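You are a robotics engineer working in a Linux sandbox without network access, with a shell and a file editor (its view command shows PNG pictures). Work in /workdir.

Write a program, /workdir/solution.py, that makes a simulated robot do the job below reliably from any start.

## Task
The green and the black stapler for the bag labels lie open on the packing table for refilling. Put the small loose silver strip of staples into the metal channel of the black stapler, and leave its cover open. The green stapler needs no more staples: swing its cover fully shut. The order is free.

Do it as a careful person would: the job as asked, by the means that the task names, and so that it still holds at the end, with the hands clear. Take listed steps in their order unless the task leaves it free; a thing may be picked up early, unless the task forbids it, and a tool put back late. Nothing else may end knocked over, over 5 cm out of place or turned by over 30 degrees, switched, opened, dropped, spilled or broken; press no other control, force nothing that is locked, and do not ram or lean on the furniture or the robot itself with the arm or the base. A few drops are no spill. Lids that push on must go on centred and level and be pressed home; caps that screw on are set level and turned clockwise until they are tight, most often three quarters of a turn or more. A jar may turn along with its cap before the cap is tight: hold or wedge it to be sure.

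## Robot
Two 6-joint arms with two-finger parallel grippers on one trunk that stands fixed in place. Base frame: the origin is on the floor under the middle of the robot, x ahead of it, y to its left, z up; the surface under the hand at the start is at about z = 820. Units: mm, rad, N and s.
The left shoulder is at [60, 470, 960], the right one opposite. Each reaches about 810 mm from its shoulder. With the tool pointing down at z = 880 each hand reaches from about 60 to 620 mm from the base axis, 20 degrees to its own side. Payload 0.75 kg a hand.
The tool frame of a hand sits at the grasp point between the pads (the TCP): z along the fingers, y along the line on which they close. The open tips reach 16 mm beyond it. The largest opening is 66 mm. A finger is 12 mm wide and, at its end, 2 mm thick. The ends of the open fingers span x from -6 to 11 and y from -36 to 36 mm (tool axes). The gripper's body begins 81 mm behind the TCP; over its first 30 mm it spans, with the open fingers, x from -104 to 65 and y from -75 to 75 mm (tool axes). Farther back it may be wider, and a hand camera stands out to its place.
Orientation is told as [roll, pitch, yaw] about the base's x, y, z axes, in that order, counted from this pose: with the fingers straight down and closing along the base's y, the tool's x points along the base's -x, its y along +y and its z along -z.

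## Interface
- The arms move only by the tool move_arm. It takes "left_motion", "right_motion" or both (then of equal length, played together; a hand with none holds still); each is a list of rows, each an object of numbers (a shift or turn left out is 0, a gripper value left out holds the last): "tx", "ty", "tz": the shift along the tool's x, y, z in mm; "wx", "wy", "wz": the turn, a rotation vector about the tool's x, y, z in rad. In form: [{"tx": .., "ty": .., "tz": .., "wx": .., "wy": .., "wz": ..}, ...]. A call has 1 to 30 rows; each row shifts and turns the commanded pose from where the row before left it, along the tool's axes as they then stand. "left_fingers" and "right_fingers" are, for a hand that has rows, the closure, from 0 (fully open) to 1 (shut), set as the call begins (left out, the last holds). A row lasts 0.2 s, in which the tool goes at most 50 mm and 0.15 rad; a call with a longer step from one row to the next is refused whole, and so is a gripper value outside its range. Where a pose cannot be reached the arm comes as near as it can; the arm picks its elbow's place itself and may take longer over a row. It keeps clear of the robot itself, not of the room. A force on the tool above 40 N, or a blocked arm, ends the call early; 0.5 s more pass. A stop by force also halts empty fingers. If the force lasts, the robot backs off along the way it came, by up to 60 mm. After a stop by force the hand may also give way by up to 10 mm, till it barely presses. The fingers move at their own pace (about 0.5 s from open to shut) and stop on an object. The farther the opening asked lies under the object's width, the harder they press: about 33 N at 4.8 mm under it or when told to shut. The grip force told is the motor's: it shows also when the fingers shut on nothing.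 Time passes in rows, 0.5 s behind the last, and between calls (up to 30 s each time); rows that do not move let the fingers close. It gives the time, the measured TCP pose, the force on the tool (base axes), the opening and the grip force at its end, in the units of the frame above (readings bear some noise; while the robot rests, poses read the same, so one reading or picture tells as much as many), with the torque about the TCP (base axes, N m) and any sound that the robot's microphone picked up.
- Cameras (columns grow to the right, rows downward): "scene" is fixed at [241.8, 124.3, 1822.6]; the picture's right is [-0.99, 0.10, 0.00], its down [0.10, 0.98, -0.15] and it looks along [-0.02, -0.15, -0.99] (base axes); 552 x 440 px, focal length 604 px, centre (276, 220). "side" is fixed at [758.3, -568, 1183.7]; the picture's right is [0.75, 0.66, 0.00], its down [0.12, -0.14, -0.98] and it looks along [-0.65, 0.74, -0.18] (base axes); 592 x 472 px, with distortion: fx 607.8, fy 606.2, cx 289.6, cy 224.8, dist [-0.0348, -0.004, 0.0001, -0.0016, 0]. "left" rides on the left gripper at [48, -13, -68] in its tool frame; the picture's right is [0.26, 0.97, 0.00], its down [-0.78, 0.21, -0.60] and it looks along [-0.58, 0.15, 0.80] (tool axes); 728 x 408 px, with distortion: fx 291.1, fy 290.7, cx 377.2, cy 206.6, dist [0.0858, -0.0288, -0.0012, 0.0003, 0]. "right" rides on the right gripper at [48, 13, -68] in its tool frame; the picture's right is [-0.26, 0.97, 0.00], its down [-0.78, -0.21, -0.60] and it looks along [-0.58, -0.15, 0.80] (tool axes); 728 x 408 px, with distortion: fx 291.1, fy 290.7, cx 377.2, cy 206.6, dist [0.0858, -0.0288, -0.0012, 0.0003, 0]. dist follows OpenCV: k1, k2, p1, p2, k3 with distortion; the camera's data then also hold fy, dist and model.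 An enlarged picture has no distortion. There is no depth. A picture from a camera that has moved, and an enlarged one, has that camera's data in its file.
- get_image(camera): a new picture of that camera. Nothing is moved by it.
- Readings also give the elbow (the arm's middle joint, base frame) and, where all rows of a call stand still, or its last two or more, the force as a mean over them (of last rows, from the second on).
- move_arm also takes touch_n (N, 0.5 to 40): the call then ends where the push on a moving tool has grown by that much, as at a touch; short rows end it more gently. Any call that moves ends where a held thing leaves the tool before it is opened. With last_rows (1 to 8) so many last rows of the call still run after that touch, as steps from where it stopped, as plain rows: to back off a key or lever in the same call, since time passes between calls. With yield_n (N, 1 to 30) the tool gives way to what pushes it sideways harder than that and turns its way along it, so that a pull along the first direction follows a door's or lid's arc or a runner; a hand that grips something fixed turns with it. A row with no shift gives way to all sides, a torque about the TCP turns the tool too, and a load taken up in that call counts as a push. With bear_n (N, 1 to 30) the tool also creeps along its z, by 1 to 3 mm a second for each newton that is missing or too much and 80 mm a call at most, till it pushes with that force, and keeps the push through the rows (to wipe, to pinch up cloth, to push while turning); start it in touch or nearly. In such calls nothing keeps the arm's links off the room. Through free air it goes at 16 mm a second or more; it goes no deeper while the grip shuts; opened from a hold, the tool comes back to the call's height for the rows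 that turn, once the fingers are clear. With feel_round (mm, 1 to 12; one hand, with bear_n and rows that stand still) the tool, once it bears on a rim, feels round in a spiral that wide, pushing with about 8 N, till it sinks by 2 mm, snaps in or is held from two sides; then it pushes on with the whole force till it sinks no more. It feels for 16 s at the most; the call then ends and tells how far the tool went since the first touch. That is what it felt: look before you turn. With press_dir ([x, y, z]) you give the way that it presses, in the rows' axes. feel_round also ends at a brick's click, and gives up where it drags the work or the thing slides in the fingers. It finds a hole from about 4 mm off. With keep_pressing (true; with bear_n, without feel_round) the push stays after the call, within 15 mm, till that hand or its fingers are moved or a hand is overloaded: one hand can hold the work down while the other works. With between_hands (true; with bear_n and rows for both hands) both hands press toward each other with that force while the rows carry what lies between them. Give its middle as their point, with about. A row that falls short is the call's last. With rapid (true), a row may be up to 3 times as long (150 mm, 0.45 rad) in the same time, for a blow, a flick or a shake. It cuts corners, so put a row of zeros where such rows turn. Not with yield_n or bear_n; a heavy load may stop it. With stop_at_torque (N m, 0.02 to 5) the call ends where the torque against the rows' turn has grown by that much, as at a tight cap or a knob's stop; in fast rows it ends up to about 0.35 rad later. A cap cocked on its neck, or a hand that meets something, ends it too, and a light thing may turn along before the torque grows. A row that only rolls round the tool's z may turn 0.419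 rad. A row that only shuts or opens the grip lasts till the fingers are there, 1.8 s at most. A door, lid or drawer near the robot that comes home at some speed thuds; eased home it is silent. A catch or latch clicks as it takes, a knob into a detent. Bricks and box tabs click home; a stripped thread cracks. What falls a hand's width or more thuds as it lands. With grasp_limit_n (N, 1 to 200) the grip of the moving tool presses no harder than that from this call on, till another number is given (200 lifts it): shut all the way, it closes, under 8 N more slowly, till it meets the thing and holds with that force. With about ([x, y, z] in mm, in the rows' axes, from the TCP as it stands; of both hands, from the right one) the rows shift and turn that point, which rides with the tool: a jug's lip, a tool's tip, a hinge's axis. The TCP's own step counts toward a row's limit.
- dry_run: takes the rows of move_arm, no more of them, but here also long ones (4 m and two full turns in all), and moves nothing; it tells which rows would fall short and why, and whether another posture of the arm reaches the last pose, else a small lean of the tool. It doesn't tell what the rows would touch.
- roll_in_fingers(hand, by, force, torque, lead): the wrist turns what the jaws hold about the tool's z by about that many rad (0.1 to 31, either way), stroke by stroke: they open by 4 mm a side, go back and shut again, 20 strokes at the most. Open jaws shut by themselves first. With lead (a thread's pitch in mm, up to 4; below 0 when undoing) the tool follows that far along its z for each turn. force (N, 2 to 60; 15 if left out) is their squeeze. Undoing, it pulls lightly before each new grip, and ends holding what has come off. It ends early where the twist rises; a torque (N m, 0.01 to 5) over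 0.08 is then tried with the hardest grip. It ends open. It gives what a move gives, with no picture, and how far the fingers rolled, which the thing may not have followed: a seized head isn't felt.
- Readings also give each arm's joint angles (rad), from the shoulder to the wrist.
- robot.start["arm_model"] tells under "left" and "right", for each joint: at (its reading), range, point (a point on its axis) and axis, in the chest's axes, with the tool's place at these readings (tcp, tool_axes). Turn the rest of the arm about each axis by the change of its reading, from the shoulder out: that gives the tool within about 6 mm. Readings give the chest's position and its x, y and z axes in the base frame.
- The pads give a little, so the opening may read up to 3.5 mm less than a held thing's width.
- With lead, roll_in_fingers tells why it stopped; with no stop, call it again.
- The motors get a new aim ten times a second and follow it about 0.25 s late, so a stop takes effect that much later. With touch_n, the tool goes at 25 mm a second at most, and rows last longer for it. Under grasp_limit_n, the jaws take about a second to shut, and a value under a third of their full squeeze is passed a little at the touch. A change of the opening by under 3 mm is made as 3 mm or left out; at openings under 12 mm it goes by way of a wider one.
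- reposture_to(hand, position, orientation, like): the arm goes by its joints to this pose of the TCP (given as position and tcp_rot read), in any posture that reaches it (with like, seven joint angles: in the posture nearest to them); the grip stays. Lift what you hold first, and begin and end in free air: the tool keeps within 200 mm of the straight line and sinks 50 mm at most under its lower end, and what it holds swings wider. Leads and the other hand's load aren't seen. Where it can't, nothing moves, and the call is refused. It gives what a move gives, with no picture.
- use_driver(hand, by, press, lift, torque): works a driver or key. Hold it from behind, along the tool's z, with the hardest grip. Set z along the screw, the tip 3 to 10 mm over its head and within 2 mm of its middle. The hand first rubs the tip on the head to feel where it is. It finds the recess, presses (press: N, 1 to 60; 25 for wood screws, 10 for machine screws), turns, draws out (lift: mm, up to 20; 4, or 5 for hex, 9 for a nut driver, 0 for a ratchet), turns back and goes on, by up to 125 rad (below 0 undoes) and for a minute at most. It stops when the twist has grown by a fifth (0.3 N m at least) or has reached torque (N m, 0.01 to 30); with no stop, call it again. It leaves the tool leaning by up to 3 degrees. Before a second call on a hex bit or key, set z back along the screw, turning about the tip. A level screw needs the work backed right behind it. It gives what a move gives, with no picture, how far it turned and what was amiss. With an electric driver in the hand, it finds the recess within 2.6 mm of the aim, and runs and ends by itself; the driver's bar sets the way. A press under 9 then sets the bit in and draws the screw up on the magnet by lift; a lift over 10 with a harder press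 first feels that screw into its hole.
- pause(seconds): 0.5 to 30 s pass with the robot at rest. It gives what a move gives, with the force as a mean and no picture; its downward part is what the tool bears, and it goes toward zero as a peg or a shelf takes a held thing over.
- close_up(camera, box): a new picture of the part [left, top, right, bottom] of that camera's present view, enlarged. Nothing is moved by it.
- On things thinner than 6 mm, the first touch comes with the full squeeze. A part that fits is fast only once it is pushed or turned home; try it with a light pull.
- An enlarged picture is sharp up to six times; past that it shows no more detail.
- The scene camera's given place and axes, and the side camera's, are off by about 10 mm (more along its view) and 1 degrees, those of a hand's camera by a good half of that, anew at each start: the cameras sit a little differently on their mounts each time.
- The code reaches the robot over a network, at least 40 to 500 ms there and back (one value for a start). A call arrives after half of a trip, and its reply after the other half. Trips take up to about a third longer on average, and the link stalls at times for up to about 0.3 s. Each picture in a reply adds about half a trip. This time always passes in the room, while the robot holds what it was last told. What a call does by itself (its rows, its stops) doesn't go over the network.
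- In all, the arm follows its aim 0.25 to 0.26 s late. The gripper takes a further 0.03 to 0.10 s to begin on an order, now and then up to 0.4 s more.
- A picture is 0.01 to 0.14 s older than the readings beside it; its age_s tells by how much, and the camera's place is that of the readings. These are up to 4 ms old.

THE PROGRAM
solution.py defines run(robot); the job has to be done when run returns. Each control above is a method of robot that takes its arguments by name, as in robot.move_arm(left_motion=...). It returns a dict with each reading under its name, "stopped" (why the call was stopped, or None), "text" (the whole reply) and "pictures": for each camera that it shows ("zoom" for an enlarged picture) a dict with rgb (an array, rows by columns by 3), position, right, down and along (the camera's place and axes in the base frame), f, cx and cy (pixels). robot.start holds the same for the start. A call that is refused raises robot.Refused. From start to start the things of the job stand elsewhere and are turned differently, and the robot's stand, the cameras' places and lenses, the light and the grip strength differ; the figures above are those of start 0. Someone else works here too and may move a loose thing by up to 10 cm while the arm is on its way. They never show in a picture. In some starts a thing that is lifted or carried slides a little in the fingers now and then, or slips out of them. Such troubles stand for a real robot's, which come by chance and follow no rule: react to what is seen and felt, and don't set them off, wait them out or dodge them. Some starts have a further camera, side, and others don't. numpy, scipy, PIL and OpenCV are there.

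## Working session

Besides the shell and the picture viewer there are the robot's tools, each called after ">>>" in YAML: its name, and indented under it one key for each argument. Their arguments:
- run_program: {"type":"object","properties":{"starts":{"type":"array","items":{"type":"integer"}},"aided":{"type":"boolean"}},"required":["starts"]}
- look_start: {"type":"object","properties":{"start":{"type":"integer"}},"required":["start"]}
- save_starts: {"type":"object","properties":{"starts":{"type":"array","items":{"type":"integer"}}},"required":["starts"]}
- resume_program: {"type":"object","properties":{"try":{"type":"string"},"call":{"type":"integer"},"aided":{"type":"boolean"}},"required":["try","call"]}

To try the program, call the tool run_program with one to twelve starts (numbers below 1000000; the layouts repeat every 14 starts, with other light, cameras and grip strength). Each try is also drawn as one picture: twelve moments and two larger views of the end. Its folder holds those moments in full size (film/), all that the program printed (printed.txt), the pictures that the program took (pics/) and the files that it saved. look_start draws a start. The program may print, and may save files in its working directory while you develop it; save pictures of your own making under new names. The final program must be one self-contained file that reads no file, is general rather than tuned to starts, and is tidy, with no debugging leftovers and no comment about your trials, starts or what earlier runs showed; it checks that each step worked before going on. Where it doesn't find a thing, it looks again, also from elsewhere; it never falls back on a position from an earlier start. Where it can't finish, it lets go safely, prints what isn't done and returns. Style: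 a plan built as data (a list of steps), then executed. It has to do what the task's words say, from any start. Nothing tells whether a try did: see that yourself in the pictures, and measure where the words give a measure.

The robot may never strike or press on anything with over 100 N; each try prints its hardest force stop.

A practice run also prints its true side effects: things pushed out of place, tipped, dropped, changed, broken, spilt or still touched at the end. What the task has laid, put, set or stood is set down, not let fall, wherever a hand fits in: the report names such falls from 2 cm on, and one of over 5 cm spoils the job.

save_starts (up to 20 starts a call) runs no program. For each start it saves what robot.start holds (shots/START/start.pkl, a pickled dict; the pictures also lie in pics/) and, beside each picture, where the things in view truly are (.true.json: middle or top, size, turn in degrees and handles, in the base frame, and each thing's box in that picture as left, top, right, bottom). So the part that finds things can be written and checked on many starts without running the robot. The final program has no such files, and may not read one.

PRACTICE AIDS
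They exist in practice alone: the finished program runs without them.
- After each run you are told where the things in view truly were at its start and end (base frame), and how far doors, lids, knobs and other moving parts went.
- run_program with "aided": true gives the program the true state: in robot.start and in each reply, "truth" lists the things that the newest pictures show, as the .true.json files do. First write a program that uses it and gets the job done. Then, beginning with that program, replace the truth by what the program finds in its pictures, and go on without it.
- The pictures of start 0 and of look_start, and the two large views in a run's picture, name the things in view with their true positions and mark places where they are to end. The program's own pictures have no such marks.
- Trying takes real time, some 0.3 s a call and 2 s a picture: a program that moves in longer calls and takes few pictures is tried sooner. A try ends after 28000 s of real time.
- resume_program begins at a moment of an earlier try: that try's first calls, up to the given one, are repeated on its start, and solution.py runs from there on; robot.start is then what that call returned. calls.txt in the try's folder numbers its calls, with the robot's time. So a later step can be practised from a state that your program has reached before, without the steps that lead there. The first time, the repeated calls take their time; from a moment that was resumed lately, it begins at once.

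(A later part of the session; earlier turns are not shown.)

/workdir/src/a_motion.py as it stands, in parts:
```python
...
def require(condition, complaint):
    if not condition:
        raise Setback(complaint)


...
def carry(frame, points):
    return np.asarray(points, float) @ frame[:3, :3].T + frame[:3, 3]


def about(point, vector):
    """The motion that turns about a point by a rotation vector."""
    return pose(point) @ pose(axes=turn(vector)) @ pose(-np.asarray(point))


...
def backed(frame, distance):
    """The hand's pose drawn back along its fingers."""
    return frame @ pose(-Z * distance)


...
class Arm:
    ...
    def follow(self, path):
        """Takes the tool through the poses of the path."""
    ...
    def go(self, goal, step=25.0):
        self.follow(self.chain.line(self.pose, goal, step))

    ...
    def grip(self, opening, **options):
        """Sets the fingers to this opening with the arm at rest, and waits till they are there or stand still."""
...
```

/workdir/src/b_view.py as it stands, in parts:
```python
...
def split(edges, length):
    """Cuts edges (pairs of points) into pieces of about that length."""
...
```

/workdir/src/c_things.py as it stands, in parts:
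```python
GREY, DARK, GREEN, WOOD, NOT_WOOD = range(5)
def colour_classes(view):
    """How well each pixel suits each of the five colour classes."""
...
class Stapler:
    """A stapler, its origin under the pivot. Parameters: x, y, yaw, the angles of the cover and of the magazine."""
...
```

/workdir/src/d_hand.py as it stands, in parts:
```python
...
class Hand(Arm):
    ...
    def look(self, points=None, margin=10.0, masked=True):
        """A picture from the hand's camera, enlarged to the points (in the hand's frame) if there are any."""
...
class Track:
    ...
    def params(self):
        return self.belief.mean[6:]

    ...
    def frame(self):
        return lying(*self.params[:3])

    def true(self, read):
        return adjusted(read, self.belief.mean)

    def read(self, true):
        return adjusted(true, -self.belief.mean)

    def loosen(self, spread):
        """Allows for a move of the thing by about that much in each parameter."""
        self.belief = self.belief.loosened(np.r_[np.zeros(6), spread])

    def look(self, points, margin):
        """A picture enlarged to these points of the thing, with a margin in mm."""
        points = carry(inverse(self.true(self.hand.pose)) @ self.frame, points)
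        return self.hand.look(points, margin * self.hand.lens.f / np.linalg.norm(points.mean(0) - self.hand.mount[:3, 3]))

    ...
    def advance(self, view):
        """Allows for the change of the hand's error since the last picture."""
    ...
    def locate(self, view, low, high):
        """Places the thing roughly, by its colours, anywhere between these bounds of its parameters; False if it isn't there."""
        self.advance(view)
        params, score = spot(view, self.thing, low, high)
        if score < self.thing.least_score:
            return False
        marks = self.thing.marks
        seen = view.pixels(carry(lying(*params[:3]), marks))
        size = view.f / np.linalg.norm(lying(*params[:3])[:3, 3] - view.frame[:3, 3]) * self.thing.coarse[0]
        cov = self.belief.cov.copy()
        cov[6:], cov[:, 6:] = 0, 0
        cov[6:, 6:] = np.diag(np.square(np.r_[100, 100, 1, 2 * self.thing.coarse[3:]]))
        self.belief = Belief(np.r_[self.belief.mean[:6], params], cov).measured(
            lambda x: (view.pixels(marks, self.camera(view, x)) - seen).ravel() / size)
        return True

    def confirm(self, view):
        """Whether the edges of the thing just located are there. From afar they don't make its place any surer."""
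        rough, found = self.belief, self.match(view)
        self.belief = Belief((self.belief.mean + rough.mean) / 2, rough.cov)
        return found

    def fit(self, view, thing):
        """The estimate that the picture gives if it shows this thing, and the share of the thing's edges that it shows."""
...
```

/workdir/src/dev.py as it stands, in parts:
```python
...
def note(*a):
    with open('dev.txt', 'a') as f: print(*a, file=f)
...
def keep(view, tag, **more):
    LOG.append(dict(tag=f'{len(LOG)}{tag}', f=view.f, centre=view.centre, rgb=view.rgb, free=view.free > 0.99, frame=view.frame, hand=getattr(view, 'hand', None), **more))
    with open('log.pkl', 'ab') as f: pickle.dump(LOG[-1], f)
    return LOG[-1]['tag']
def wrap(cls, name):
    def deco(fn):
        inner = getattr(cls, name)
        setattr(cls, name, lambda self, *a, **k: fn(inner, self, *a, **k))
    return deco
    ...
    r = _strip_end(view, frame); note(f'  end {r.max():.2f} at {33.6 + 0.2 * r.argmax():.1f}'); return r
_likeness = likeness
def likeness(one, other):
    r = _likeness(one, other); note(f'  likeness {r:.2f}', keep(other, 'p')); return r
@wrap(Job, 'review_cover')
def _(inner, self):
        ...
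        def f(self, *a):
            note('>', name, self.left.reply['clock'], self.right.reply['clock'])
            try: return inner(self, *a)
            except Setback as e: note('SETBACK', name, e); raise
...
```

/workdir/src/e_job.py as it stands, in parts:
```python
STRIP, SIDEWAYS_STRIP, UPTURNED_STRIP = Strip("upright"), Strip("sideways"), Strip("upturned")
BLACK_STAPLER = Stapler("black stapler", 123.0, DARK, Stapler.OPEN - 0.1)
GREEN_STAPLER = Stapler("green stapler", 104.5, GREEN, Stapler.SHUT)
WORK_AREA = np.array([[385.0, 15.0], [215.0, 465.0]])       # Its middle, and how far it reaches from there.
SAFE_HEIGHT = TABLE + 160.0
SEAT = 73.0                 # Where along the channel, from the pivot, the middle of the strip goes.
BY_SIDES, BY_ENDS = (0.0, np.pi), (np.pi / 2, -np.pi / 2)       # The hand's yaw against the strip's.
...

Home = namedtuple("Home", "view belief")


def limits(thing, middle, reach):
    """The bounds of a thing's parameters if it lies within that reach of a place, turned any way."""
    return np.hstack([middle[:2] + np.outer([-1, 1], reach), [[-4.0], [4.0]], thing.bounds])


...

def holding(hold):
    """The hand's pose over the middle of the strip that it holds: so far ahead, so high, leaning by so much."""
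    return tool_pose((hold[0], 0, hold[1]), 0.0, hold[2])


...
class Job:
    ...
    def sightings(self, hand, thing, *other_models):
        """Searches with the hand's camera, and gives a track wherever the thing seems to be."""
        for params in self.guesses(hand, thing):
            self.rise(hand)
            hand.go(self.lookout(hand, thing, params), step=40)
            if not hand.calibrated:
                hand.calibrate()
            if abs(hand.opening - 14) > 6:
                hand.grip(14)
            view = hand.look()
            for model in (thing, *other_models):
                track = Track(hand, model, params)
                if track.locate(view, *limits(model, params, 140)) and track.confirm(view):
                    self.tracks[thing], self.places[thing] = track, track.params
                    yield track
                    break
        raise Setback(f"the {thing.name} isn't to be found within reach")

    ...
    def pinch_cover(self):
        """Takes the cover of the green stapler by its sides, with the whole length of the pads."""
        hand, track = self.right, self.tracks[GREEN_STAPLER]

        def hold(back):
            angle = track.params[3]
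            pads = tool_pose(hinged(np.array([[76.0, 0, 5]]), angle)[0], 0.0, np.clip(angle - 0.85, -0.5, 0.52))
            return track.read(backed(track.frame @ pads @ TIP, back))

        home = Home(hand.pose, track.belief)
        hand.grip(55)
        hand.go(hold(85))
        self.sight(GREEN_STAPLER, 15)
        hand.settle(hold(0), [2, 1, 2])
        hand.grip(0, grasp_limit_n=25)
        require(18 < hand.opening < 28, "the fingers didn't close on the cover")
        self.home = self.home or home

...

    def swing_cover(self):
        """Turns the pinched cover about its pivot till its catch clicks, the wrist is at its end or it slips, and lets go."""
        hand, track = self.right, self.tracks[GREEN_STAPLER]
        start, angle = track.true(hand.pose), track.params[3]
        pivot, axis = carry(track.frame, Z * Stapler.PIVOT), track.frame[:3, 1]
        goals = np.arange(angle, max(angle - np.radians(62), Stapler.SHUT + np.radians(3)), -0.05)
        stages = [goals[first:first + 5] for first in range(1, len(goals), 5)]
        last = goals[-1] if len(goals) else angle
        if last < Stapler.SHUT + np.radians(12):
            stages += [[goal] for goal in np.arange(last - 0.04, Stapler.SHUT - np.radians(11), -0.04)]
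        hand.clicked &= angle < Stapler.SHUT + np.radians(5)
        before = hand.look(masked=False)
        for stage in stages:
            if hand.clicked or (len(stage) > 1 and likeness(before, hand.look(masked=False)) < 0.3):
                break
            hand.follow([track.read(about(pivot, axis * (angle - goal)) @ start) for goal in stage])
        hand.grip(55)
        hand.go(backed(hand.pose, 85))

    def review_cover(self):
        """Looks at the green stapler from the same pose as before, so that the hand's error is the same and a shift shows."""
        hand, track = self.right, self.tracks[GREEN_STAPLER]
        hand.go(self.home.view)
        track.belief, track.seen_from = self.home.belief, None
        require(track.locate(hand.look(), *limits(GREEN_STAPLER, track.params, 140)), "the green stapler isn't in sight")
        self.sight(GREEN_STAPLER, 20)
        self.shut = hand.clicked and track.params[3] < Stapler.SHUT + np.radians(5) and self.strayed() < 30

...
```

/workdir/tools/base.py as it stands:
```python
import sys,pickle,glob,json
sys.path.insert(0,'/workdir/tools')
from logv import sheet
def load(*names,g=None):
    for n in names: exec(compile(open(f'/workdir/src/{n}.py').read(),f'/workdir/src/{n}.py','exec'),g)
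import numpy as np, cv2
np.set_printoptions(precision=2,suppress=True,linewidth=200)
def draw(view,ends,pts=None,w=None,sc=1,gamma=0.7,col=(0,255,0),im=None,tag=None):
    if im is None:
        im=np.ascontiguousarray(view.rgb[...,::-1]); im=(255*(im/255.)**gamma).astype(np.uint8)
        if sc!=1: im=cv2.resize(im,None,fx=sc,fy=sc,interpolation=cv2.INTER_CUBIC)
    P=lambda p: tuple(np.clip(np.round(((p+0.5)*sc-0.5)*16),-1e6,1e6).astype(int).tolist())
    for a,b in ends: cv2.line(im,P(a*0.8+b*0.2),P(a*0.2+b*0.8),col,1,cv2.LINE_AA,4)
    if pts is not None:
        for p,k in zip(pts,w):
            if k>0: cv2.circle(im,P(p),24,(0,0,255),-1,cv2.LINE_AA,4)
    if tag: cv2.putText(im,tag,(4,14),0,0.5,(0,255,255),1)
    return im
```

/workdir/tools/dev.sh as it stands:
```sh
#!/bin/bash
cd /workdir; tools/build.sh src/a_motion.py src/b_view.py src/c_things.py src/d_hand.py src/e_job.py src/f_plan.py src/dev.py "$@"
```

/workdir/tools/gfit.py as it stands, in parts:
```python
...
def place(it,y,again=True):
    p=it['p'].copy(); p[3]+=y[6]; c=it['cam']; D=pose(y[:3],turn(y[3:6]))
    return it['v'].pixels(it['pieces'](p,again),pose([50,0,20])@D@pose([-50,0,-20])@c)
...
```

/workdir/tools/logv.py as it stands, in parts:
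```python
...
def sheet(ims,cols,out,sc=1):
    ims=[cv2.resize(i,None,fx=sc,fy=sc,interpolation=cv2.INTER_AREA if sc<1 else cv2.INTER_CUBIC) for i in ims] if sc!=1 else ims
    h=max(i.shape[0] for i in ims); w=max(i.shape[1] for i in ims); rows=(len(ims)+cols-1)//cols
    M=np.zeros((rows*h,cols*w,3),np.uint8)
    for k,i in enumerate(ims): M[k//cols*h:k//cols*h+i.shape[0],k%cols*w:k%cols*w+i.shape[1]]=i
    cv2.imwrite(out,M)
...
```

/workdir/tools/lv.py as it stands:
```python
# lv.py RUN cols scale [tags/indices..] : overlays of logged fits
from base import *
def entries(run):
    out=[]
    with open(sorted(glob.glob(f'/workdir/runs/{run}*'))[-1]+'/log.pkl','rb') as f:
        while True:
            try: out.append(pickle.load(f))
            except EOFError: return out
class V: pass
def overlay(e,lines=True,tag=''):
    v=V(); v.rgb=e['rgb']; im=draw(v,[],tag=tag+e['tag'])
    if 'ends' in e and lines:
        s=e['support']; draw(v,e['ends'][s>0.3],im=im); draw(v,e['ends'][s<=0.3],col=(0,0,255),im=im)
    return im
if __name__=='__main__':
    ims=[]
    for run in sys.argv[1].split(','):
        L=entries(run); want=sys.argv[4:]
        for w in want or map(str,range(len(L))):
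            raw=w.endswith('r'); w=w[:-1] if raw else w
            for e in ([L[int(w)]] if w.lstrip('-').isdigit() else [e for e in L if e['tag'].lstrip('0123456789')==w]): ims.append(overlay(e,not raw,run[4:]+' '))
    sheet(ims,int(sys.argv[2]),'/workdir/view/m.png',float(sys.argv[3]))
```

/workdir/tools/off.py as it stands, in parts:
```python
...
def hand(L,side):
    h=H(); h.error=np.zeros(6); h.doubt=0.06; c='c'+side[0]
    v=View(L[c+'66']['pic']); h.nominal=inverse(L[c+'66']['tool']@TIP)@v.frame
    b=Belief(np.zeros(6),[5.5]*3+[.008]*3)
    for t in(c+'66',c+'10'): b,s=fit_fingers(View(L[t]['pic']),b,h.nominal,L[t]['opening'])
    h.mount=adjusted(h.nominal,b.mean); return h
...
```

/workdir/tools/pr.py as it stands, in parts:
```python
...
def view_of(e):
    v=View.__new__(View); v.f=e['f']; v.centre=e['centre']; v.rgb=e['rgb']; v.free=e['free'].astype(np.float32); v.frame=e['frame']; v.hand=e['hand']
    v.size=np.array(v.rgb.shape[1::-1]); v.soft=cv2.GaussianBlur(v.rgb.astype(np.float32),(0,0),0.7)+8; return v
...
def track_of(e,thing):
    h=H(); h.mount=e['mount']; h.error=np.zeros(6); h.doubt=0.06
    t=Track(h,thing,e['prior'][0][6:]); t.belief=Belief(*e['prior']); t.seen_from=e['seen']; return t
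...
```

View /workdir/view/m.png

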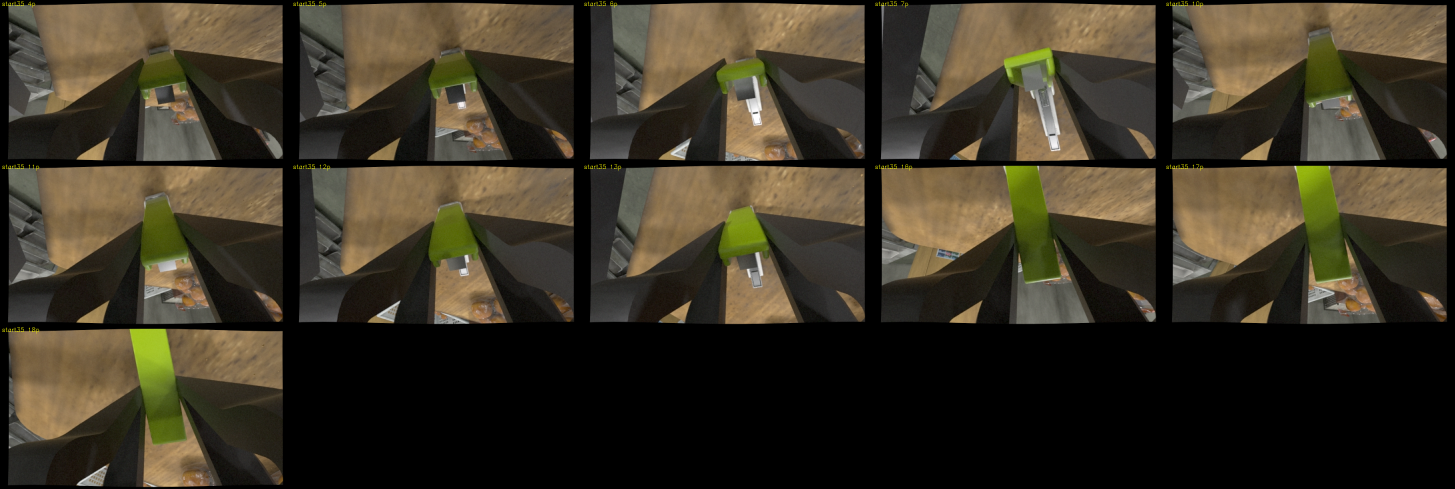

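```bash
cd /workdir; python3 - <<'E'
p='src/e_job.py'; s=open(p).read()
old=s[s.index("def limits("):s.index("def holding(")]
new='''def limits(thing, middle, reach, twist=4.0):
    """The bounds of a thing's parameters if it lies within that reach and twist of a place."""
    return np.hstack([middle[:2] + np.outer([-1, 1], reach), middle[2] + np.array([[-twist], [twist]]), thing.bounds])


def green_part(view):
    """Which pixels of the picture show something green."""
    return cv2.GaussianBlur(colour_classes(view)[..., GREEN], (0, 0), 3) > 0.5


'''
s=s.replace(old,new)
s=s.replace("WORK_AREA = np.array([[385.0, 15.0], [215.0, 465.0]])       # Its middle, and how far it reaches from there.",
 "WORK_AREA = np.array([385.0, 15.0, 0.0]), (215, 465)        # Its middle, and how far it reaches from there.")
old=s[s.index("        before = hand.look(masked=False)"):s.index("        hand.grip(55)\n        hand.go(backed(hand.pose, 85))")]
new='''        held = green_part(hand.look(masked=False))
        for stage in stages:
            if hand.clicked:
                break
            hand.follow([track.read(about(pivot, axis * (angle - goal)) @ start) for goal in stage])
            seen = green_part(hand.look(masked=False))
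            if (seen & held).sum() < 0.6 * (seen | held).sum():
                break
'''
s=s.replace(old,new)
s=s.replace('''        require(track.locate(hand.look(), *limits(GREEN_STAPLER, track.params, 140)), "the green stapler isn't in sight")
''','''        view = hand.look()
        require(track.locate(view, *limits(GREEN_STAPLER, track.params, 140, 0.6)) and track.confirm(view), "the green stapler isn't in sight")
''')
s=s.replace("self.shut = hand.clicked and track.params[3] < Stapler.SHUT + np.radians(5) and","self.shut = hand.clicked and track.params[3] < Stapler.SHUT + np.radians(10) and")
s=s.replace("hand.clicked &= angle < Stapler.SHUT + np.radians(5)","hand.clicked &= angle < Stapler.SHUT + np.radians(10)")
open(p,'w').write(s)
p='src/dev.py'; s=open(p).read()
old=s[s.index("_likeness = likeness"):s.index("@wrap(Job, 'review_cover')")]
s=s.replace(old,"""_green_part = green_part; HELD = []
def green_part(view):
    r = _green_part(view); HELD.append(r); note(f'  likeness {(r & HELD[0]).sum() / max((r | HELD[0]).sum(), 1):.2f}', keep(view, 'p')); return r
@wrap(Job, 'swing_cover')
def _(inner, self):
    HELD.clear(); inner(self)
""")
s=s.replace("setattr(cls, name, lambda self, *a, **k: fn(inner, self, *a, **k))","f = lambda self, *a, **k: fn(inner, self, *a, **k)\n        f.__name__ = name; setattr(cls, name, f)")
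open(p,'w').write(s)
E
cd tools; python3 - <<'E'
from pr import *
for run in ('028_start35','029_start35','029_start36'):
    groups=[]; last=-5
    for i,e in enumerate(entries(run)):
        if e['tag'].endswith('p'):
            if i!=last+1: groups.append([])
            groups[-1].append(green_part(view_of(e))); last=i
    for g in groups: print(run,g[0].sum(),[round(float((m&g[0]).sum()/(m|g[0]).sum()),2) for m in g])
E
```

```text
028_start35 5472 [1.0, 0.67, 0.61, 0.51, 0.35, 0.3]
029_start35 12214 [1.0, 0.79, 0.58, 0.29]
029_start35 19667 [1.0, 0.88, 0.83, 0.73]
029_start35 32523 [1.0, 0.9, 0.82]
029_start36 11296 [1.0, 0.86, 0.82, 0.72]
029_start36 29318 [1.0, 0.93, 0.91, 0.87]
```

```bash
cd /workdir; python3 - <<'E'
p='src/e_job.py'; s=open(p).read()
old=s[s.index("    def swing_cover(self):"):s.index("    def review_cover(self):")]
new='''    def swing_cover(self):
        """Turns the pinched cover as far as the wrist allows, till its catch clicks or it slips in the fingers, and lets go."""
        hand, track = self.right, self.tracks[GREEN_STAPLER]
        start, first = track.true(hand.pose), track.params[3]
        pivot, axis = carry(track.frame, Z * Stapler.PIVOT), track.frame[:3, 1]
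        angle, last = first, first - SWING if first - SWING > AJAR else Stapler.SHUT - np.radians(10)
        held = seen = green_part(hand.look(masked=False))
        hand.clicked &= first < AJAR
        while angle > last and not hand.clicked and (seen & held).sum() > 0.63 * (seen | held).sum():
            goals = angle - 0.045 * np.arange(1, np.clip((angle - max(last, Stapler.SHUT + 0.08)) / 0.045, 1, 5) + 1)
            hand.follow([track.read(about(pivot, axis * (first - goal)) @ start) for goal in goals])
            angle, seen = goals[-1], green_part(hand.look(masked=False))
        hand.grip(55)
        hand.go(backed(hand.pose, 85))

'''
s=s.replace(old,new)
s=s.replace("track.params[3] < Stapler.SHUT + np.radians(10) and","track.params[3] < AJAR and")
s=s.replace("SEAT = 73.0 ","SWING, AJAR = np.radians(60), Stapler.SHUT + np.radians(10)     # The cover's turn in one grip; where it's nearly shut.\nSEAT = 73.0 ")
s=s.replace('''

Home = namedtuple("Home", "view belief")
''','''Home = namedtuple("Home", "view belief")       # The hand's pose at the last look before the first touch, and what it showed.
''')
open(p,'w').write(s)
E
sed -n 1,30p src/e_job.py
cat > tools/sum.sh <<'E'
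#!/bin/bash
# short account of dev logs: sum.sh RUN
for d in /workdir/runs/$1_*; do echo "== $(basename $d)"; grep -h "SETBACK\|STOP\|unsettled\|release\|FAIL\|way_up [uw]\|    !\|calibrate False" $d/dev.txt | grep -v "heard: click" | cut -c1-120; grep -h "  end " $d/dev.txt | tail -2 | tr -d '\n'; echo; grep -h "g ok\|likeness\|strayed" $d/dev.txt | awk '/likeness/{l=$2; next} /strayed/{printf "[like %s strayed %s] ", l, $2; next} {if($3<0.75) printf "%s ", $3}'; echo; done
E
tools/dev.sh
```

```text
STRIP, SIDEWAYS_STRIP, UPTURNED_STRIP = Strip("upright"), Strip("sideways"), Strip("upturned")
BLACK_STAPLER = Stapler("black stapler", 123.0, DARK, Stapler.OPEN - 0.1)
GREEN_STAPLER = Stapler("green stapler", 104.5, GREEN, Stapler.SHUT)
WORK_AREA = np.array([385.0, 15.0, 0.0]), (215, 465)        # Its middle, and how far it reaches from there.
SAFE_HEIGHT = TABLE + 160.0
SWING, AJAR = np.radians(60), Stapler.SHUT + np.radians(10)     # The cover's turn in one grip; where it's nearly shut.
SEAT = 73.0                 # Where along the channel, from the pivot, the middle of the strip goes.
BY_SIDES, BY_ENDS = (0.0, np.pi), (np.pi / 2, -np.pi / 2)       # The hand's yaw against the strip's.
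LEANS = np.radians([0, 4, 8, 12, 16, -4])       # With these the hand also fits in at the channel.
STEEP_LEANS = np.radians([0, 8, 16, 24, 32, -8, -16, -24])
TUMBLE = np.radians([-38, 47])      # The hand's lean before and after it turns the strip over.
Home = namedtuple("Home", "view belief")       # The hand's pose at the last look before the first touch, and what it showed.


def limits(thing, middle, reach, twist=4.0):
    """The bounds of a thing's parameters if it lies within that reach and twist of a place."""
    return np.hstack([middle[:2] + np.outer([-1, 1], reach), middle[2] + np.array([[-twist], [twist]]), thing.bounds])


def green_part(view):
    """Which pixels of the picture show something green."""
    return cv2.GaussianBlur(colour_classes(view)[..., GREEN], (0, 0), 3) > 0.5


def holding(hold):
    """The hand's pose over the middle of the strip that it holds: so far ahead, so high, leaning by so much."""
    return tool_pose((hold[0], 0, hold[1]), 0.0, hold[2])
```

>>> run_program:
  starts: [46,47,48,53,54]

```text
start 46: the program ran to its end; ended at 188 s after 133 calls; force stops 0; side effects: none; picture: runs/030_start46/film.png
truly, at the start (base frame, mm): staple strip middle [343.0, 351.0, 822.0], turned -25.0 degrees; black stapler staple channel top [382.0, 28.0, 848.0], turned -45.0 degrees; green stapler cover middle [300.0, -120.0, 865.0], turned to 125.0 degrees (shut 4.0, open 125.0); black stapler cover middle [295.0, 115.0, 872.0], turned to 125.0 degrees (shut 4.0, open 125.0); green stapler magazine middle [365.0, -185.0, 843.0], turned to 14.0 degrees (shut 14.0, open 0.0); black stapler magazine middle [372.0, 38.0, 845.0], turned to 14.0 degrees (shut 14.0, open 0.0); green stapler middle [362.0, -182.0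, 835.0], turned -45.0 degrees; black stapler middle [369.0, 41.0, 835.0], turned -45.0 degrees; paper label middle [482.0, 48.0, 820.0], its own corners [[470.0, 16.0, 820.0], [500.0, 19.0, 820.0], [494.0, 80.0, 820.0], [464.0, 77.0, 820.0]], 100% lying open; sweet bun middle [514.0, 131.0, 839.0]; sweet bun middle [513.0, 188.0, 838.0]; sweet bun middle [571.0, 129.0, 839.0]; labelled bun bag middle [588.0, -322.0, 856.0], turned -120.0 degrees; open film bag middle [571.0, 158.0, 835.0]; staple drawer middle [412.0, 80.0, 725.0], slid to 0.0 (shut 0.0, open 300.0); sweet bun middle [571.0, 187.0, 839.0]
truly, at the end (base frame, mm): staple strip middle [371.0, 39.0, 847.0], turned -46.0 degrees; black stapler staple channel top [382.0, 28.0, 848.0], turned -45.0 degrees; green stapler cover middle [373.0, -192.0, 863.0], turned to 4.5 degrees (shut 4.0, open 125.0); paper label middle [486.0, 368.0, 820.0], its own corners [[452.0, 365.0, 820.0], [467.0, 340.0, 820.0], [520.0, 371.0, 820.0], [505.0, 396.0, 820.0]], 100% lying open; sweet bun middle [560.0, 542.0, 839.0]; sweet bun middle [553.0, 600.0, 839.0]; paper label middle [490.0, 350.0, 820.0], its own corners [[457.0, 342.0, 820.0], [476.0, 319.0, 820.0], [523.0, 358.0, 820.0], [504.0, 381.0, 821.0]], 100% lying open; sweet bun middle [497.0, 719.0, 839.0]; paper label middle [482.0, 322.0, 820.0], its own corners [[475.0, 356.0, 821.0], [451.0, 337.0, 820.0], [489.0, 288.0, 820.0], [513.0, 307.0, 820.0]], 100% lying open; paper label middle [498.0, 326.0, 821.0], its own corners [[502.0, 292.0, 821.0], [527.0, 308.0, 821.0], [494.0, 360.0, 821.0], [469.0, 344.0, 821.0]], 100% lying open; paper label middle [518.0, 332.0, 820.0], its own corners [[518.0, 298.0, 820.0], [545.0, 311.0, 820.0], [518.0, 366.0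, 821.0], [491.0, 353.0, 821.0]], 100% lying open; paper label middle [493.0, 305.0, 821.0], its own corners [[492.0, 339.0, 821.0], [465.0, 325.0, 821.0], [494.0, 271.0, 820.0], [521.0, 285.0, 820.0]], 100% lying open; sweet bun middle [616.0, 547.0, 839.0]; open film bag middle [614.0, 577.0, 835.0]; paper label middle [508.0, 296.0, 821.0], its own corners [[475.0, 285.0, 821.0], [496.0, 264.0, 820.0], [541.0, 307.0, 820.0], [520.0, 328.0, 821.0]], 100% lying open; sweet bun middle [609.0, 605.0, 838.0]
truly, parts that move: green stapler cover turns from 4 (shut) to 125 (open) degrees: 125 at the start, 4.5 to 125 on the way, 4.5 at the end; black stapler cover turns from 4 (shut) to 125 (open) degrees: 125 at the start, 125 to 125 on the way, 125 at the end; green stapler magazine turns from 14 (shut) to 0 (open) degrees: 14 at the start, 14 to 14 on the way, 14 at the end; black stapler magazine turns from 14 (shut) to 0 (open) degrees: 14 at the start, 13.2 to 14 on the way, 14 at the end; staple drawer slides from 0 (shut) to 300 (open) mm: 0 at the start, 0 to 0 on the way, 0 at the end
Done: shut the green stapler
Done: put the strip into the black stapler

start 47: the program ran to its end; ended at 177 s after 132 calls; force stops 0; side effects: none; picture: runs/030_start47/film.png
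truly, at the start (base frame, mm): staple strip middle [366.0, 218.0, 822.0], turned -89.0 degrees; black stapler staple channel top [382.0, 28.0, 848.0], turned -45.0 degrees; green stapler cover middle [300.0, -120.0, 865.0], turned to 125.0 degrees (shut 4.0, open 125.0); black stapler cover middle [295.0, 115.0, 872.0], turned to 125.0 degrees (shut 4.0, open 125.0); green stapler magazine middle [365.0, -185.0, 843.0], turned to 14.0 degrees (shut 14.0, open 0.0); black stapler magazine middle [372.0, 38.0, 845.0], turned to 14.0 degrees (shut 14.0, open 0.0); green stapler middle [362.0, -182.0, 835.0], turned -45.0 degrees; black stapler middle [369.0, 41.0, 835.0], turned -45.0 degrees; paper label middle [482.0, 48.0, 820.0], its own corners [[470.0, 16.0, 820.0], [500.0, 19.0, 820.0], [494.0, 80.0, 820.0], [464.0, 77.0, 820.0]], 100% lying open; sweet bun middle [514.0, 131.0, 839.0]; sweet bun middle [513.0, 188.0, 838.0]; sweet bun middle [571.0, 129.0, 839.0]; open film bag middle [571.0, 158.0, 835.0]; labelled bun bag middle [588.0, -322.0, 856.0], turned -120.0 degrees; sweet bun middle [571.0, 187.0, 839.0]; paper label middle [493.0, 305.0, 821.0], its own corners [[492.0, 339.0, 821.0], [465.0, 325.0, 821.0], [494.0, 271.0, 820.0], [521.0, 285.0, 820.0]], 100% lying open
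truly, at the end (base frame, mm): staple strip middle [379.0, 31.0, 850.0], turned -45.0 degrees; black stapler staple channel top [382.0, 29.0, 848.0], turned -45.0 degrees; green stapler cover middle [354.0, -172.0, 863.0], turned to 4.5 degrees (shut 4.0, open 125.0); paper label middle [486.0, 368.0, 820.0], its own corners [[452.0, 365.0, 820.0], [467.0, 340.0, 820.0], [520.0, 371.0, 820.0], [505.0, 396.0, 820.0]], 100% lying open; paper label middle [490.0, 350.0, 820.0], its own corners [[457.0, 342.0, 820.0], [476.0, 319.0, 820.0], [523.0, 358.0, 820.0], [504.0, 381.0, 821.0]], 100% lying open; paper label middle [482.0, 322.0, 820.0], its own corners [[475.0, 356.0, 821.0], [451.0, 337.0, 820.0], [489.0, 288.0, 820.0], [513.0, 307.0, 820.0]], 100% lying open; paper label middle [498.0, 326.0, 821.0], its own corners [[502.0, 292.0, 821.0], [527.0, 308.0, 821.0], [494.0, 360.0, 821.0], [469.0, 344.0, 821.0]], 100% lying open; paper label middle [518.0, 332.0, 820.0], its own corners [[518.0, 298.0, 820.0], [545.0, 311.0, 820.0], [518.0, 366.0, 821.0], [491.0, 353.0, 821.0]], 100% lying open; paper label middle [493.0, 305.0, 821.0], its own corners [[492.0, 339.0, 821.0], [465.0, 325.0, 821.0], [494.0, 271.0, 820.0], [521.0, 285.0, 820.0]], 100% lying open; open film bag middle [614.0, 577.0, 835.0]; paper label middle [508.0, 296.0, 821.0], its own corners [[475.0, 285.0, 821.0], [496.0, 264.0, 820.0], [541.0, 307.0, 820.0], [520.0, 328.0, 821.0]], 100% lying open; foil wrapper middle [418.0, -514.0, 708.0], its own corners [[369.0, -487.0, 700.0], [379.0, -553.0, 700.0], [467.0, -535.0, 701.0], [459.0, -477.0, 700.0]], 90% lying open; paper label middle [526.0, 278.0, 821.0], its own corners [[493.0, 270.0, 821.0], [512.0, 247.0, 820.0], [559.0, 286.0, 820.0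], [540.0, 309.0, 821.0]], 100% lying open; labelled bun bag middle [588.0, -322.0, 856.0], turned -120.0 degrees
truly, parts that move: green stapler cover turns from 4 (shut) to 125 (open) degrees: 125 at the start, 4.5 to 125 on the way, 4.5 at the end; black stapler cover turns from 4 (shut) to 125 (open) degrees: 125 at the start, 125 to 125 on the way, 125 at the end; green stapler magazine turns from 14 (shut) to 0 (open) degrees: 14 at the start, 14 to 14 on the way, 14 at the end; black stapler magazine turns from 14 (shut) to 0 (open) degrees: 14 at the start, 13.9 to 14 on the way, 14 at the end
review_cover: the green stapler isn't in sight
Done: shut the green stapler
Done: put the strip into the black stapler

start 48: the program ran to its end; ended at 198 s after 141 calls; force stops 0; side effects: none; picture: runs/030_start48/film.png
truly, at the start (base frame, mm): staple strip middle [335.0, 316.0, 822.0], turned -80.0 degrees; black stapler staple channel top [382.0, 28.0, 848.0], turned -45.0 degrees; green stapler cover middle [300.0, -120.0, 865.0], turned to 125.0 degrees (shut 4.0, open 125.0); black stapler cover middle [295.0, 115.0, 872.0], turned to 125.0 degrees (shut 4.0, open 125.0); black stapler magazine middle [372.0, 38.0, 845.0], turned to 14.0 degrees (shut 14.0, open 0.0); green stapler magazine middle [365.0, -185.0, 843.0], turned to 14.0 degrees (shut 14.0, open 0.0); black stapler middle [369.0, 41.0, 835.0], turned -45.0 degrees; green stapler middle [362.0, -182.0, 835.0], turned -45.0 degrees; paper label middle [482.0, 48.0, 820.0], its own corners [[470.0, 16.0, 820.0], [500.0, 19.0, 820.0], [494.0, 80.0, 820.0], [464.0, 77.0, 820.0]], 100% lying open; sweet bun middle [514.0, 131.0, 839.0]; sweet bun middle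 [513.0, 188.0, 838.0]; sweet bun middle [571.0, 129.0, 839.0]; open film bag middle [571.0, 157.0, 835.0]; sweet bun middle [571.0, 187.0, 839.0]; paper label middle [493.0, 305.0, 821.0], its own corners [[492.0, 339.0, 821.0], [465.0, 325.0, 821.0], [494.0, 270.0, 820.0], [521.0, 285.0, 820.0]], 100% lying open; paper label middle [482.0, 322.0, 820.0], its own corners [[475.0, 356.0, 821.0], [451.0, 337.0, 820.0], [489.0, 288.0, 820.0], [513.0, 307.0, 820.0]], 100% lying open
truly, at the end (base frame, mm): staple strip middle [380.0, 29.0, 850.0], turned -45.0 degrees; black stapler staple channel top [382.0, 28.0, 848.0], turned -45.0 degrees; green stapler cover middle [357.0, -173.0, 863.0], turned to 4.5 degrees (shut 4.0, open 125.0); paper label middle [486.0, 368.0, 820.0], its own corners [[452.0, 365.0, 820.0], [467.0, 339.0, 820.0], [520.0, 370.0, 820.0], [505.0, 396.0, 820.0]], 100% lying open; sweet bun middle [560.0, 542.0, 839.0]; sweet bun middle [553.0, 600.0, 839.0]; paper label middle [490.0, 350.0, 820.0], its own corners [[457.0, 341.0, 820.0], [476.0, 318.0, 820.0], [523.0, 358.0, 820.0], [504.0, 381.0, 821.0]], 100% lying open; sweet bun middle [497.0, 719.0, 839.0]; paper label middle [482.0, 322.0, 820.0], its own corners [[475.0, 356.0, 821.0], [451.0, 337.0, 820.0], [489.0, 288.0, 820.0], [513.0, 307.0, 820.0]], 100% lying open; paper label middle [498.0, 326.0, 821.0], its own corners [[502.0, 292.0, 821.0], [527.0, 308.0, 821.0], [494.0, 360.0, 821.0], [469.0, 344.0, 821.0]], 100% lying open; paper label middle [518.0, 332.0, 820.0], its own corners [[518.0, 297.0, 820.0], [545.0, 311.0, 820.0], [518.0, 366.0, 821.0], [491.0, 353.0, 821.0]], 100% lying open; paper label middle [493.0, 305.0, 821.0], its own corners [[492.0, 339.0, 821.0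], [465.0, 325.0, 821.0], [494.0, 270.0, 820.0], [521.0, 285.0, 820.0]], 100% lying open; foil wrapper middle [418.0, -514.0, 708.0], its own corners [[369.0, -487.0, 700.0], [379.0, -553.0, 700.0], [467.0, -535.0, 701.0], [459.0, -477.0, 700.0]], 90% lying open; sweet bun middle [616.0, 547.0, 839.0]; open film bag middle [614.0, 577.0, 835.0]; paper label middle [508.0, 296.0, 821.0], its own corners [[475.0, 285.0, 821.0], [496.0, 264.0, 820.0], [541.0, 307.0, 820.0], [520.0, 328.0, 821.0]], 100% lying open
truly, parts that move: green stapler cover turns from 4 (shut) to 125 (open) degrees: 125 at the start, 4.2 to 125 on the way, 4.5 at the end; black stapler cover turns from 4 (shut) to 125 (open) degrees: 125 at the start, 125 to 125 on the way, 125 at the end; black stapler magazine turns from 14 (shut) to 0 (open) degrees: 14 at the start, 14 to 14 on the way, 14 at the end; green stapler magazine turns from 14 (shut) to 0 (open) degrees: 14 at the start, 14 to 14 on the way, 14 at the end
pick_strip: the strip of staples isn't where it was
Done: shut the green stapler
Done: put the strip into the black stapler

start 53: the program ran to its end; ended at 213 s after 155 calls; force stops 0; side effects: none; picture: runs/030_start53/film.png
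truly, at the start (base frame, mm): staple strip middle [294.0, 229.0, 822.0], turned -141.0 degrees; black stapler staple channel top [432.0, -22.0, 848.0], turned -45.0 degrees; green stapler cover middle [350.0, -170.0, 865.0], turned to 125.0 degrees (shut 4.0, open 125.0); black stapler cover middle [345.0, 65.0, 872.0], turned to 125.0 degrees (shut 4.0, open 125.0); green stapler magazine middle [415.0, -235.0, 843.0], turned to 14.0 degrees (shut 14.0, open 0.0); green stapler middle [412.0, -232.0, 835.0], turned -45.0 degrees; black stapler magazine middle [422.0, -12.0, 845.0], turned to 14.0 degrees (shut 14.0, open 0.0); black stapler middle [419.0, -9.0, 835.0], turned -45.0 degrees; paper label middle [532.0, -2.0, 820.0], its own corners [[520.0, -35.0, 820.0], [550.0, -31.0, 820.0], [544.0, 30.0, 820.0], [514.0, 27.0, 820.0]], 100% lying open; sweet bun middle [564.0, 81.0, 839.0]; labelled bun bag middle [638.0, -372.0, 856.0], turned -120.0 degrees; sweet bun middle [563.0, 138.0, 838.0]; labelled bun bag middle [738.0, -305.0, 948.0], turned 5.0 degrees; staple drawer middle [462.0, 30.0, 725.0], slid to 0.0 (shut 0.0, open 300.0); sweet bun middle [621.0, 79.0, 839.0]; open film bag middle [621.0, 107.0, 835.0]
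truly, at the end (base frame, mm): staple strip middle [427.0, -17.0, 849.0], turned 138.0 degrees; black stapler staple channel top [432.0, -22.0, 848.0], turned -45.0 degrees; green stapler cover middle [416.0, -230.0, 863.0], turned to 4.5 degrees (shut 4.0, open 125.0); sweet bun middle [603.0, 550.0, 839.0]; green stapler magazine middle [420.0, -234.0, 843.0], turned to 14.0 degrees (shut 14.0, open 0.0); sweet bun middle [610.0, 492.0, 839.0]; paper label middle [536.0, 318.0, 820.0], its own corners [[502.0, 315.0, 820.0], [517.0, 289.0, 820.0], [570.0, 320.0, 820.0], [555.0, 346.0, 820.0]], 100% lying open; green stapler middle [417.0, -231.0, 835.0], turned -51.0 degrees; paper label middle [540.0, 300.0, 820.0], its own corners [[507.0, 291.0, 820.0], [526.0, 268.0, 820.0], [573.0, 308.0, 820.0], [554.0, 331.0, 821.0]], 100% lying open; open film bag middle [577.0, 727.0, 835.0]
truly, parts that move: green stapler cover turns from 4 (shut) to 125 (open) degrees: 125 at the start, 4.5 to 125 on the way, 4.5 at the end; black stapler cover turns from 4 (shut) to 125 (open) degrees: 125 at the start, 125 to 125 on the way, 125 at the end; green stapler magazine turns from 14 (shut) to 0 (open) degrees: 14 at the start, 14 to 14 on the way, 14 at the end; black stapler magazine turns from 14 (shut) to 0 (open) degrees: 14 at the start, 14 to 14 on the way, 14 at the end; staple drawer slides from 0 (shut) to 300 (open) mm: 0 at the start, 0 to 0 on the way, 0 at the end
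carry_strip: the left arm was stopped in row 27 (left hand): the held thing left the tool
Done: shut the green stapler
Done: put the strip into the black stapler

start 54: the program ran to its end; ended at 170 s after 126 calls; force stops 0; side effects: none; picture: runs/030_start54/film.png
truly, at the start (base frame, mm): staple strip middle [447.0, 35.0, 822.0], turned -135.0 degrees; black stapler staple channel top [432.0, -22.0, 848.0], turned -45.0 degrees; green stapler cover middle [350.0, -170.0, 865.0], turned to 125.0 degrees (shut 4.0, open 125.0); green stapler magazine middle [415.0, -235.0, 843.0], turned to 14.0 degrees (shut 14.0, open 0.0); green stapler middle [412.0, -232.0, 835.0], turned -45.0 degrees; black stapler magazine middle [422.0, -12.0, 845.0], turned to 14.0 degrees (shut 14.0, open 0.0); black stapler cover middle [345.0, 65.0, 872.0], turned to 125.0 degrees (shut 4.0, open 125.0); black stapler middle [419.0, -9.0, 835.0], turned -45.0 degrees; paper label middle [536.0, 318.0, 820.0], its own corners [[502.0, 315.0, 820.0], [517.0, 290.0, 820.0], [570.0, 321.0, 820.0], [555.0, 346.0, 820.0]], 100% lying open; sweet bun middle [610.0, 492.0, 839.0]; sweet bun middle [603.0, 550.0, 839.0]
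truly, at the end (base frame, mm): staple strip middle [415.0, -6.0, 845.0], turned -45.0 degrees; black stapler staple channel top [432.0, -22.0, 848.0], turned -45.0 degrees; green stapler cover middle [402.0, -220.0, 863.0], turned to 4.5 degrees (shut 4.0, open 125.0); green stapler magazine middle [406.0, -224.0, 843.0], turned to 14.0 degrees (shut 14.0, open 0.0); green stapler middle [403.0, -221.0, 835.0], turned -47.0 degrees
truly, parts that move: green stapler cover turns from 4 (shut) to 125 (open) degrees: 125 at the start, 4.5 to 125 on the way, 4.5 at the end; green stapler magazine turns from 14 (shut) to 0 (open) degrees: 14 at the start, 14 to 14 on the way, 14 at the end; black stapler magazine turns from 14 (shut) to 0 (open) degrees: 14 at the start, 14 to 14 on the way, 14 at the end; black stapler cover turns from 4 (shut) to 125 (open) degrees: 125 at the start, 125 to 125 on the way, 125 at the end
Done: shut the green stapler
Done: put the strip into the black stapler
```

```bash
cd /workdir; tools/sum.sh 030
```

```text
== 030_start46
  release [1.49, -0.1, -0.37] [-0.5  0.9  0.1] [0.64, -0.41, -0.68]
  end 0.73 at 43.2  end 0.40 at 43.8
[like 0.63 strayed 7] 0.62 [like 0.90 strayed 35] [like 0.95 strayed 15] 
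== 030_start47
  10g FAIL 0.59 z1.0 tip=[ 71.5   1.2 200.1] d=[0. 0. 0.] e=-3.8 [-1.2  0.4  2.2] p=[ 326. -129.] [-52.2  76.2  14. ]
  release [0.45, -0.29, -0.97] [ 0.2 -0.1 -0.2] [0.43, -0.44, -1.07]
  end 0.95 at 56.2  end 0.81 at 56.6
0.74 [like 0.82 strayed 11] 
== 030_start48
  28s FAIL 0.02 z3.3 tip=[-0.3  1.6 22.9] d=[0. 0. 0.] e=-0.4 [-0.2  0.7 -0.9] p=[335. 313.] [100.3]
SETBACK pick_strip the strip of staples isn't where it was
  release [-0.19, 0.02, -1.15] [ 0.8  0.4 -0.1] [1.27, -0.19, -0.81]
  end 0.73 at 57.4  end 0.70 at 58.0
0.63 0.70 [like 0.63 strayed 3] [like 0.84 strayed 19] 
== 030_start53
    STOP t=145.7 p=[433.4  12.6 867. ] F=12 op=0.0 elbow=1.15 lag=[0 0 0 0 0 0] stopped in row 27 (left hand): the held 
SETBACK carry_strip the left arm was stopped in row 27 (left hand): the held thing left the tool
  release [0.36, -0.18, -0.91] [-0.1  0.4  0.1] [0.03, -0.28, -1.22]
  end 0.78 at 53.2  end 0.57 at 53.6
[like 0.70 strayed 7] [like 0.86 strayed 9] 
== 030_start54
    ! t=122.8 p=[444.4  35.9 874.4] F=33 op=17.9 elbow=0.91 lag=[  1 -50  -7  -1   3   4]  
  release [0.3, -0.25, -1.34] [ 0.1  0.3 -0.5] [-0.43, -0.35, -1.43]
  end 0.39 at 39.4  end 0.35 at 39.0
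[like 0.64 strayed 4] [like 0.84 strayed 23] 
```

```bash
cd /workdir; grep -h "g ok 0.[56]\|g FAIL" runs/030_*/dev.txt | cut -c1-140; cd tools; python3 - <<'E'
from lv import *
ims=[]
for run in ('030_start46','030_start47','030_start48','029_start36'):
    for e in entries(run):
        if e['tag'].endswith('g') and len(e['support']):
            s=e['support'][e['kinds']!=1]; s=s[np.isfinite(s)]
            if s.mean()<0.66 and np.degrees(e['post'][0][9])>40:
                im=overlay(e,True,run[4:]+' ')
                if e['f']<400:
                    c=e['ends'].reshape(-1,2).mean(0).astype(int); x,y=np.clip(c[0]-121,0,486),np.clip(c[1]-68,0,272)
                    im=cv2.resize(im[y:y+136,x:x+242],(728,408),interpolation=cv2.INTER_CUBIC)
                ims.append(im)
sheet(ims[:6],3,'/workdir/view/m.png',0.62)
E
```

```text
  18g ok 0.62 z3.2 tip=[ 79.4 -11.1 197.9] d=[-1.   2.5 -0. ] e=-5.4 [-2.7  0.3 -0.5] p=[ 301. -121.] [-42.6  31.3  14. ]
  10g FAIL 0.59 z1.0 tip=[ 71.5   1.2 200.1] d=[0. 0. 0.] e=-3.8 [-1.2  0.4  2.2] p=[ 326. -129.] [-52.2  76.2  14. ]
  9g ok 0.63 z1.0 tip=[ 53.8  -9.4 194. ] d=[-3.4  0.3  0.1] e=-1.8 [ 2.1  0.7 -3.4] p=[ 326. -142.] [-46.5  83.5  14. ]
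```

View /workdir/view/m.png

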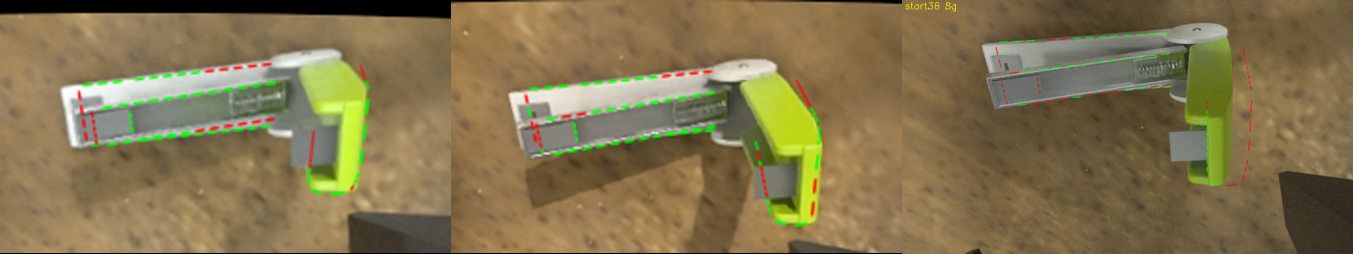

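View /workdir/runs/030_start53/film.png

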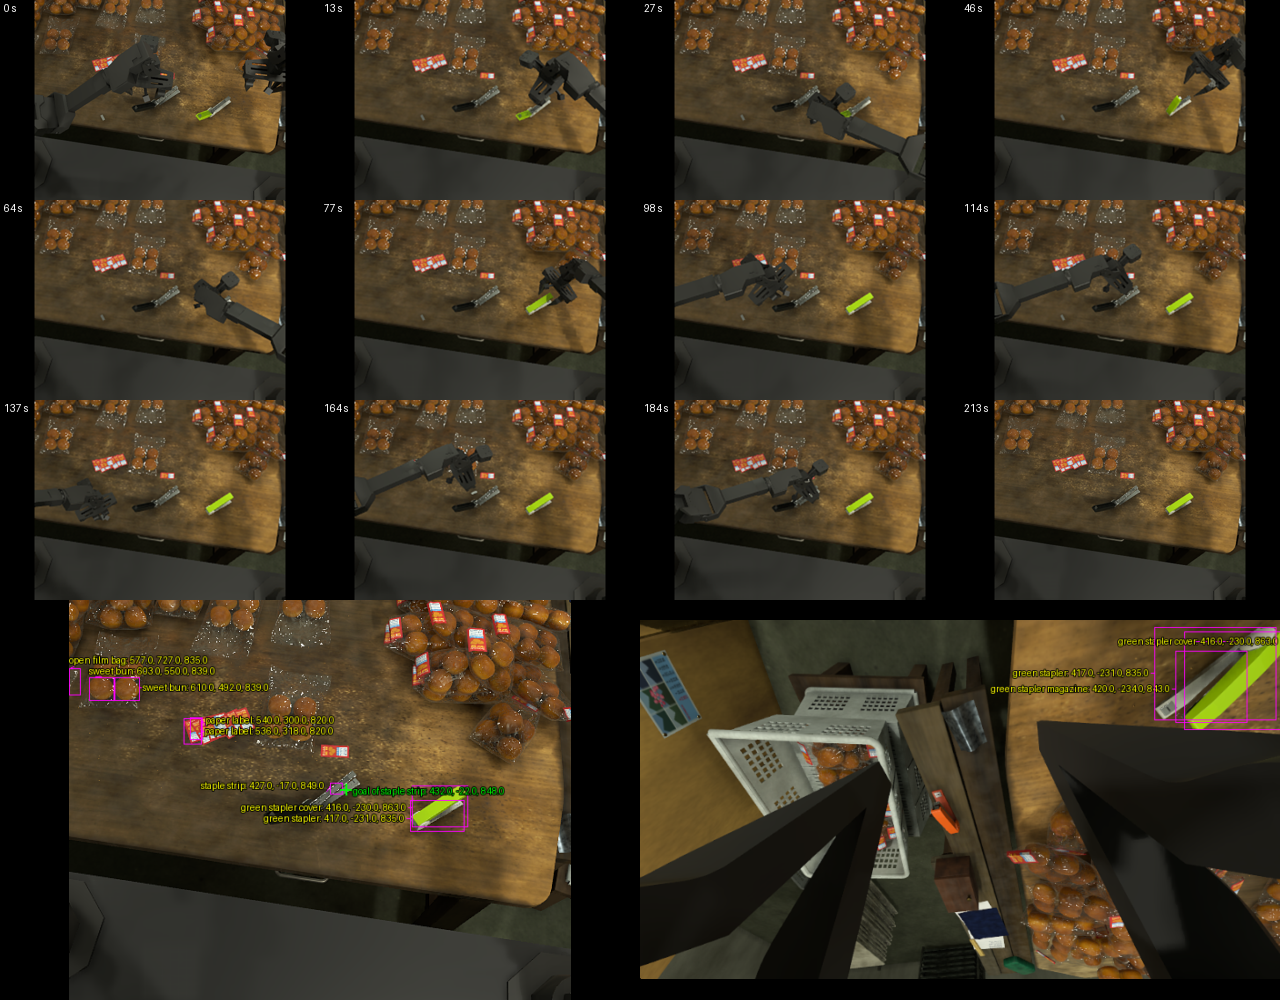

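```bash
cd /workdir/tools; cat > wide.py <<'E'
from pr import *
import collections
T={'g':GREEN_STAPLER,'b':BLACK_STAPLER,'s':STRIP}
out=collections.defaultdict(list)
for d in sorted(glob.glob('/workdir/runs/02[6-9]*')+glob.glob('/workdir/runs/03*')):
    run=d.split('/')[-1]
    for e in entries(run):
        if 'prior' in e and e['f']<400 and e['tag'][-1] in sys.argv[1]:
            k=e['tag'][-1]; v=view_of(e); row=[]
            for f in (0,1.5,2.5):
                t=track_of(e,T[k]); t.advance(v)
                if f: t.loosen(f*T[k].coarse*np.r_[1,1,1,1,0][:len(T[k].coarse)])
                row.append(t.fit(v,T[k])[1])
            out[k].append(row)
            if min(row)<0.7: print(run,e['tag'],np.round(row,2).tolist())
for k,v in out.items(): print(k,len(v),np.mean(v,0).round(3).tolist(),np.percentile(v,10,axis=0).round(2).tolist())
E
python3 wide.py g > /tmp/a.txt & python3 wide.py bs > /tmp/b.txt; wait; cat /tmp/a.txt /tmp/b.txt
```

```text
030_start47 10g [0.59, 0.81, 0.8]
030_start48 9g [0.66, 0.78, 0.78]
g 37 [0.853, 0.896, 0.893] [0.75, 0.81, 0.81]
b 11 [0.938, 0.946, 0.946] [0.88, 0.88, 0.87]
s 18 [1.0, 1.0, 1.0] [1.0, 1.0, 1.0]
```

```bash
cd /workdir; python3 - <<'E'
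p='src/d_hand.py'; s=open(p).read()
s=s.replace("""- seen).ravel() / size)
        return True
""","""- seen).ravel() / size)
        self.loosen(1.5 * self.thing.coarse)
        return True
""")
open(p,'w').write(s)
E
tools/dev.sh; cp -r src old/src_031
```

```text
(no output)
```

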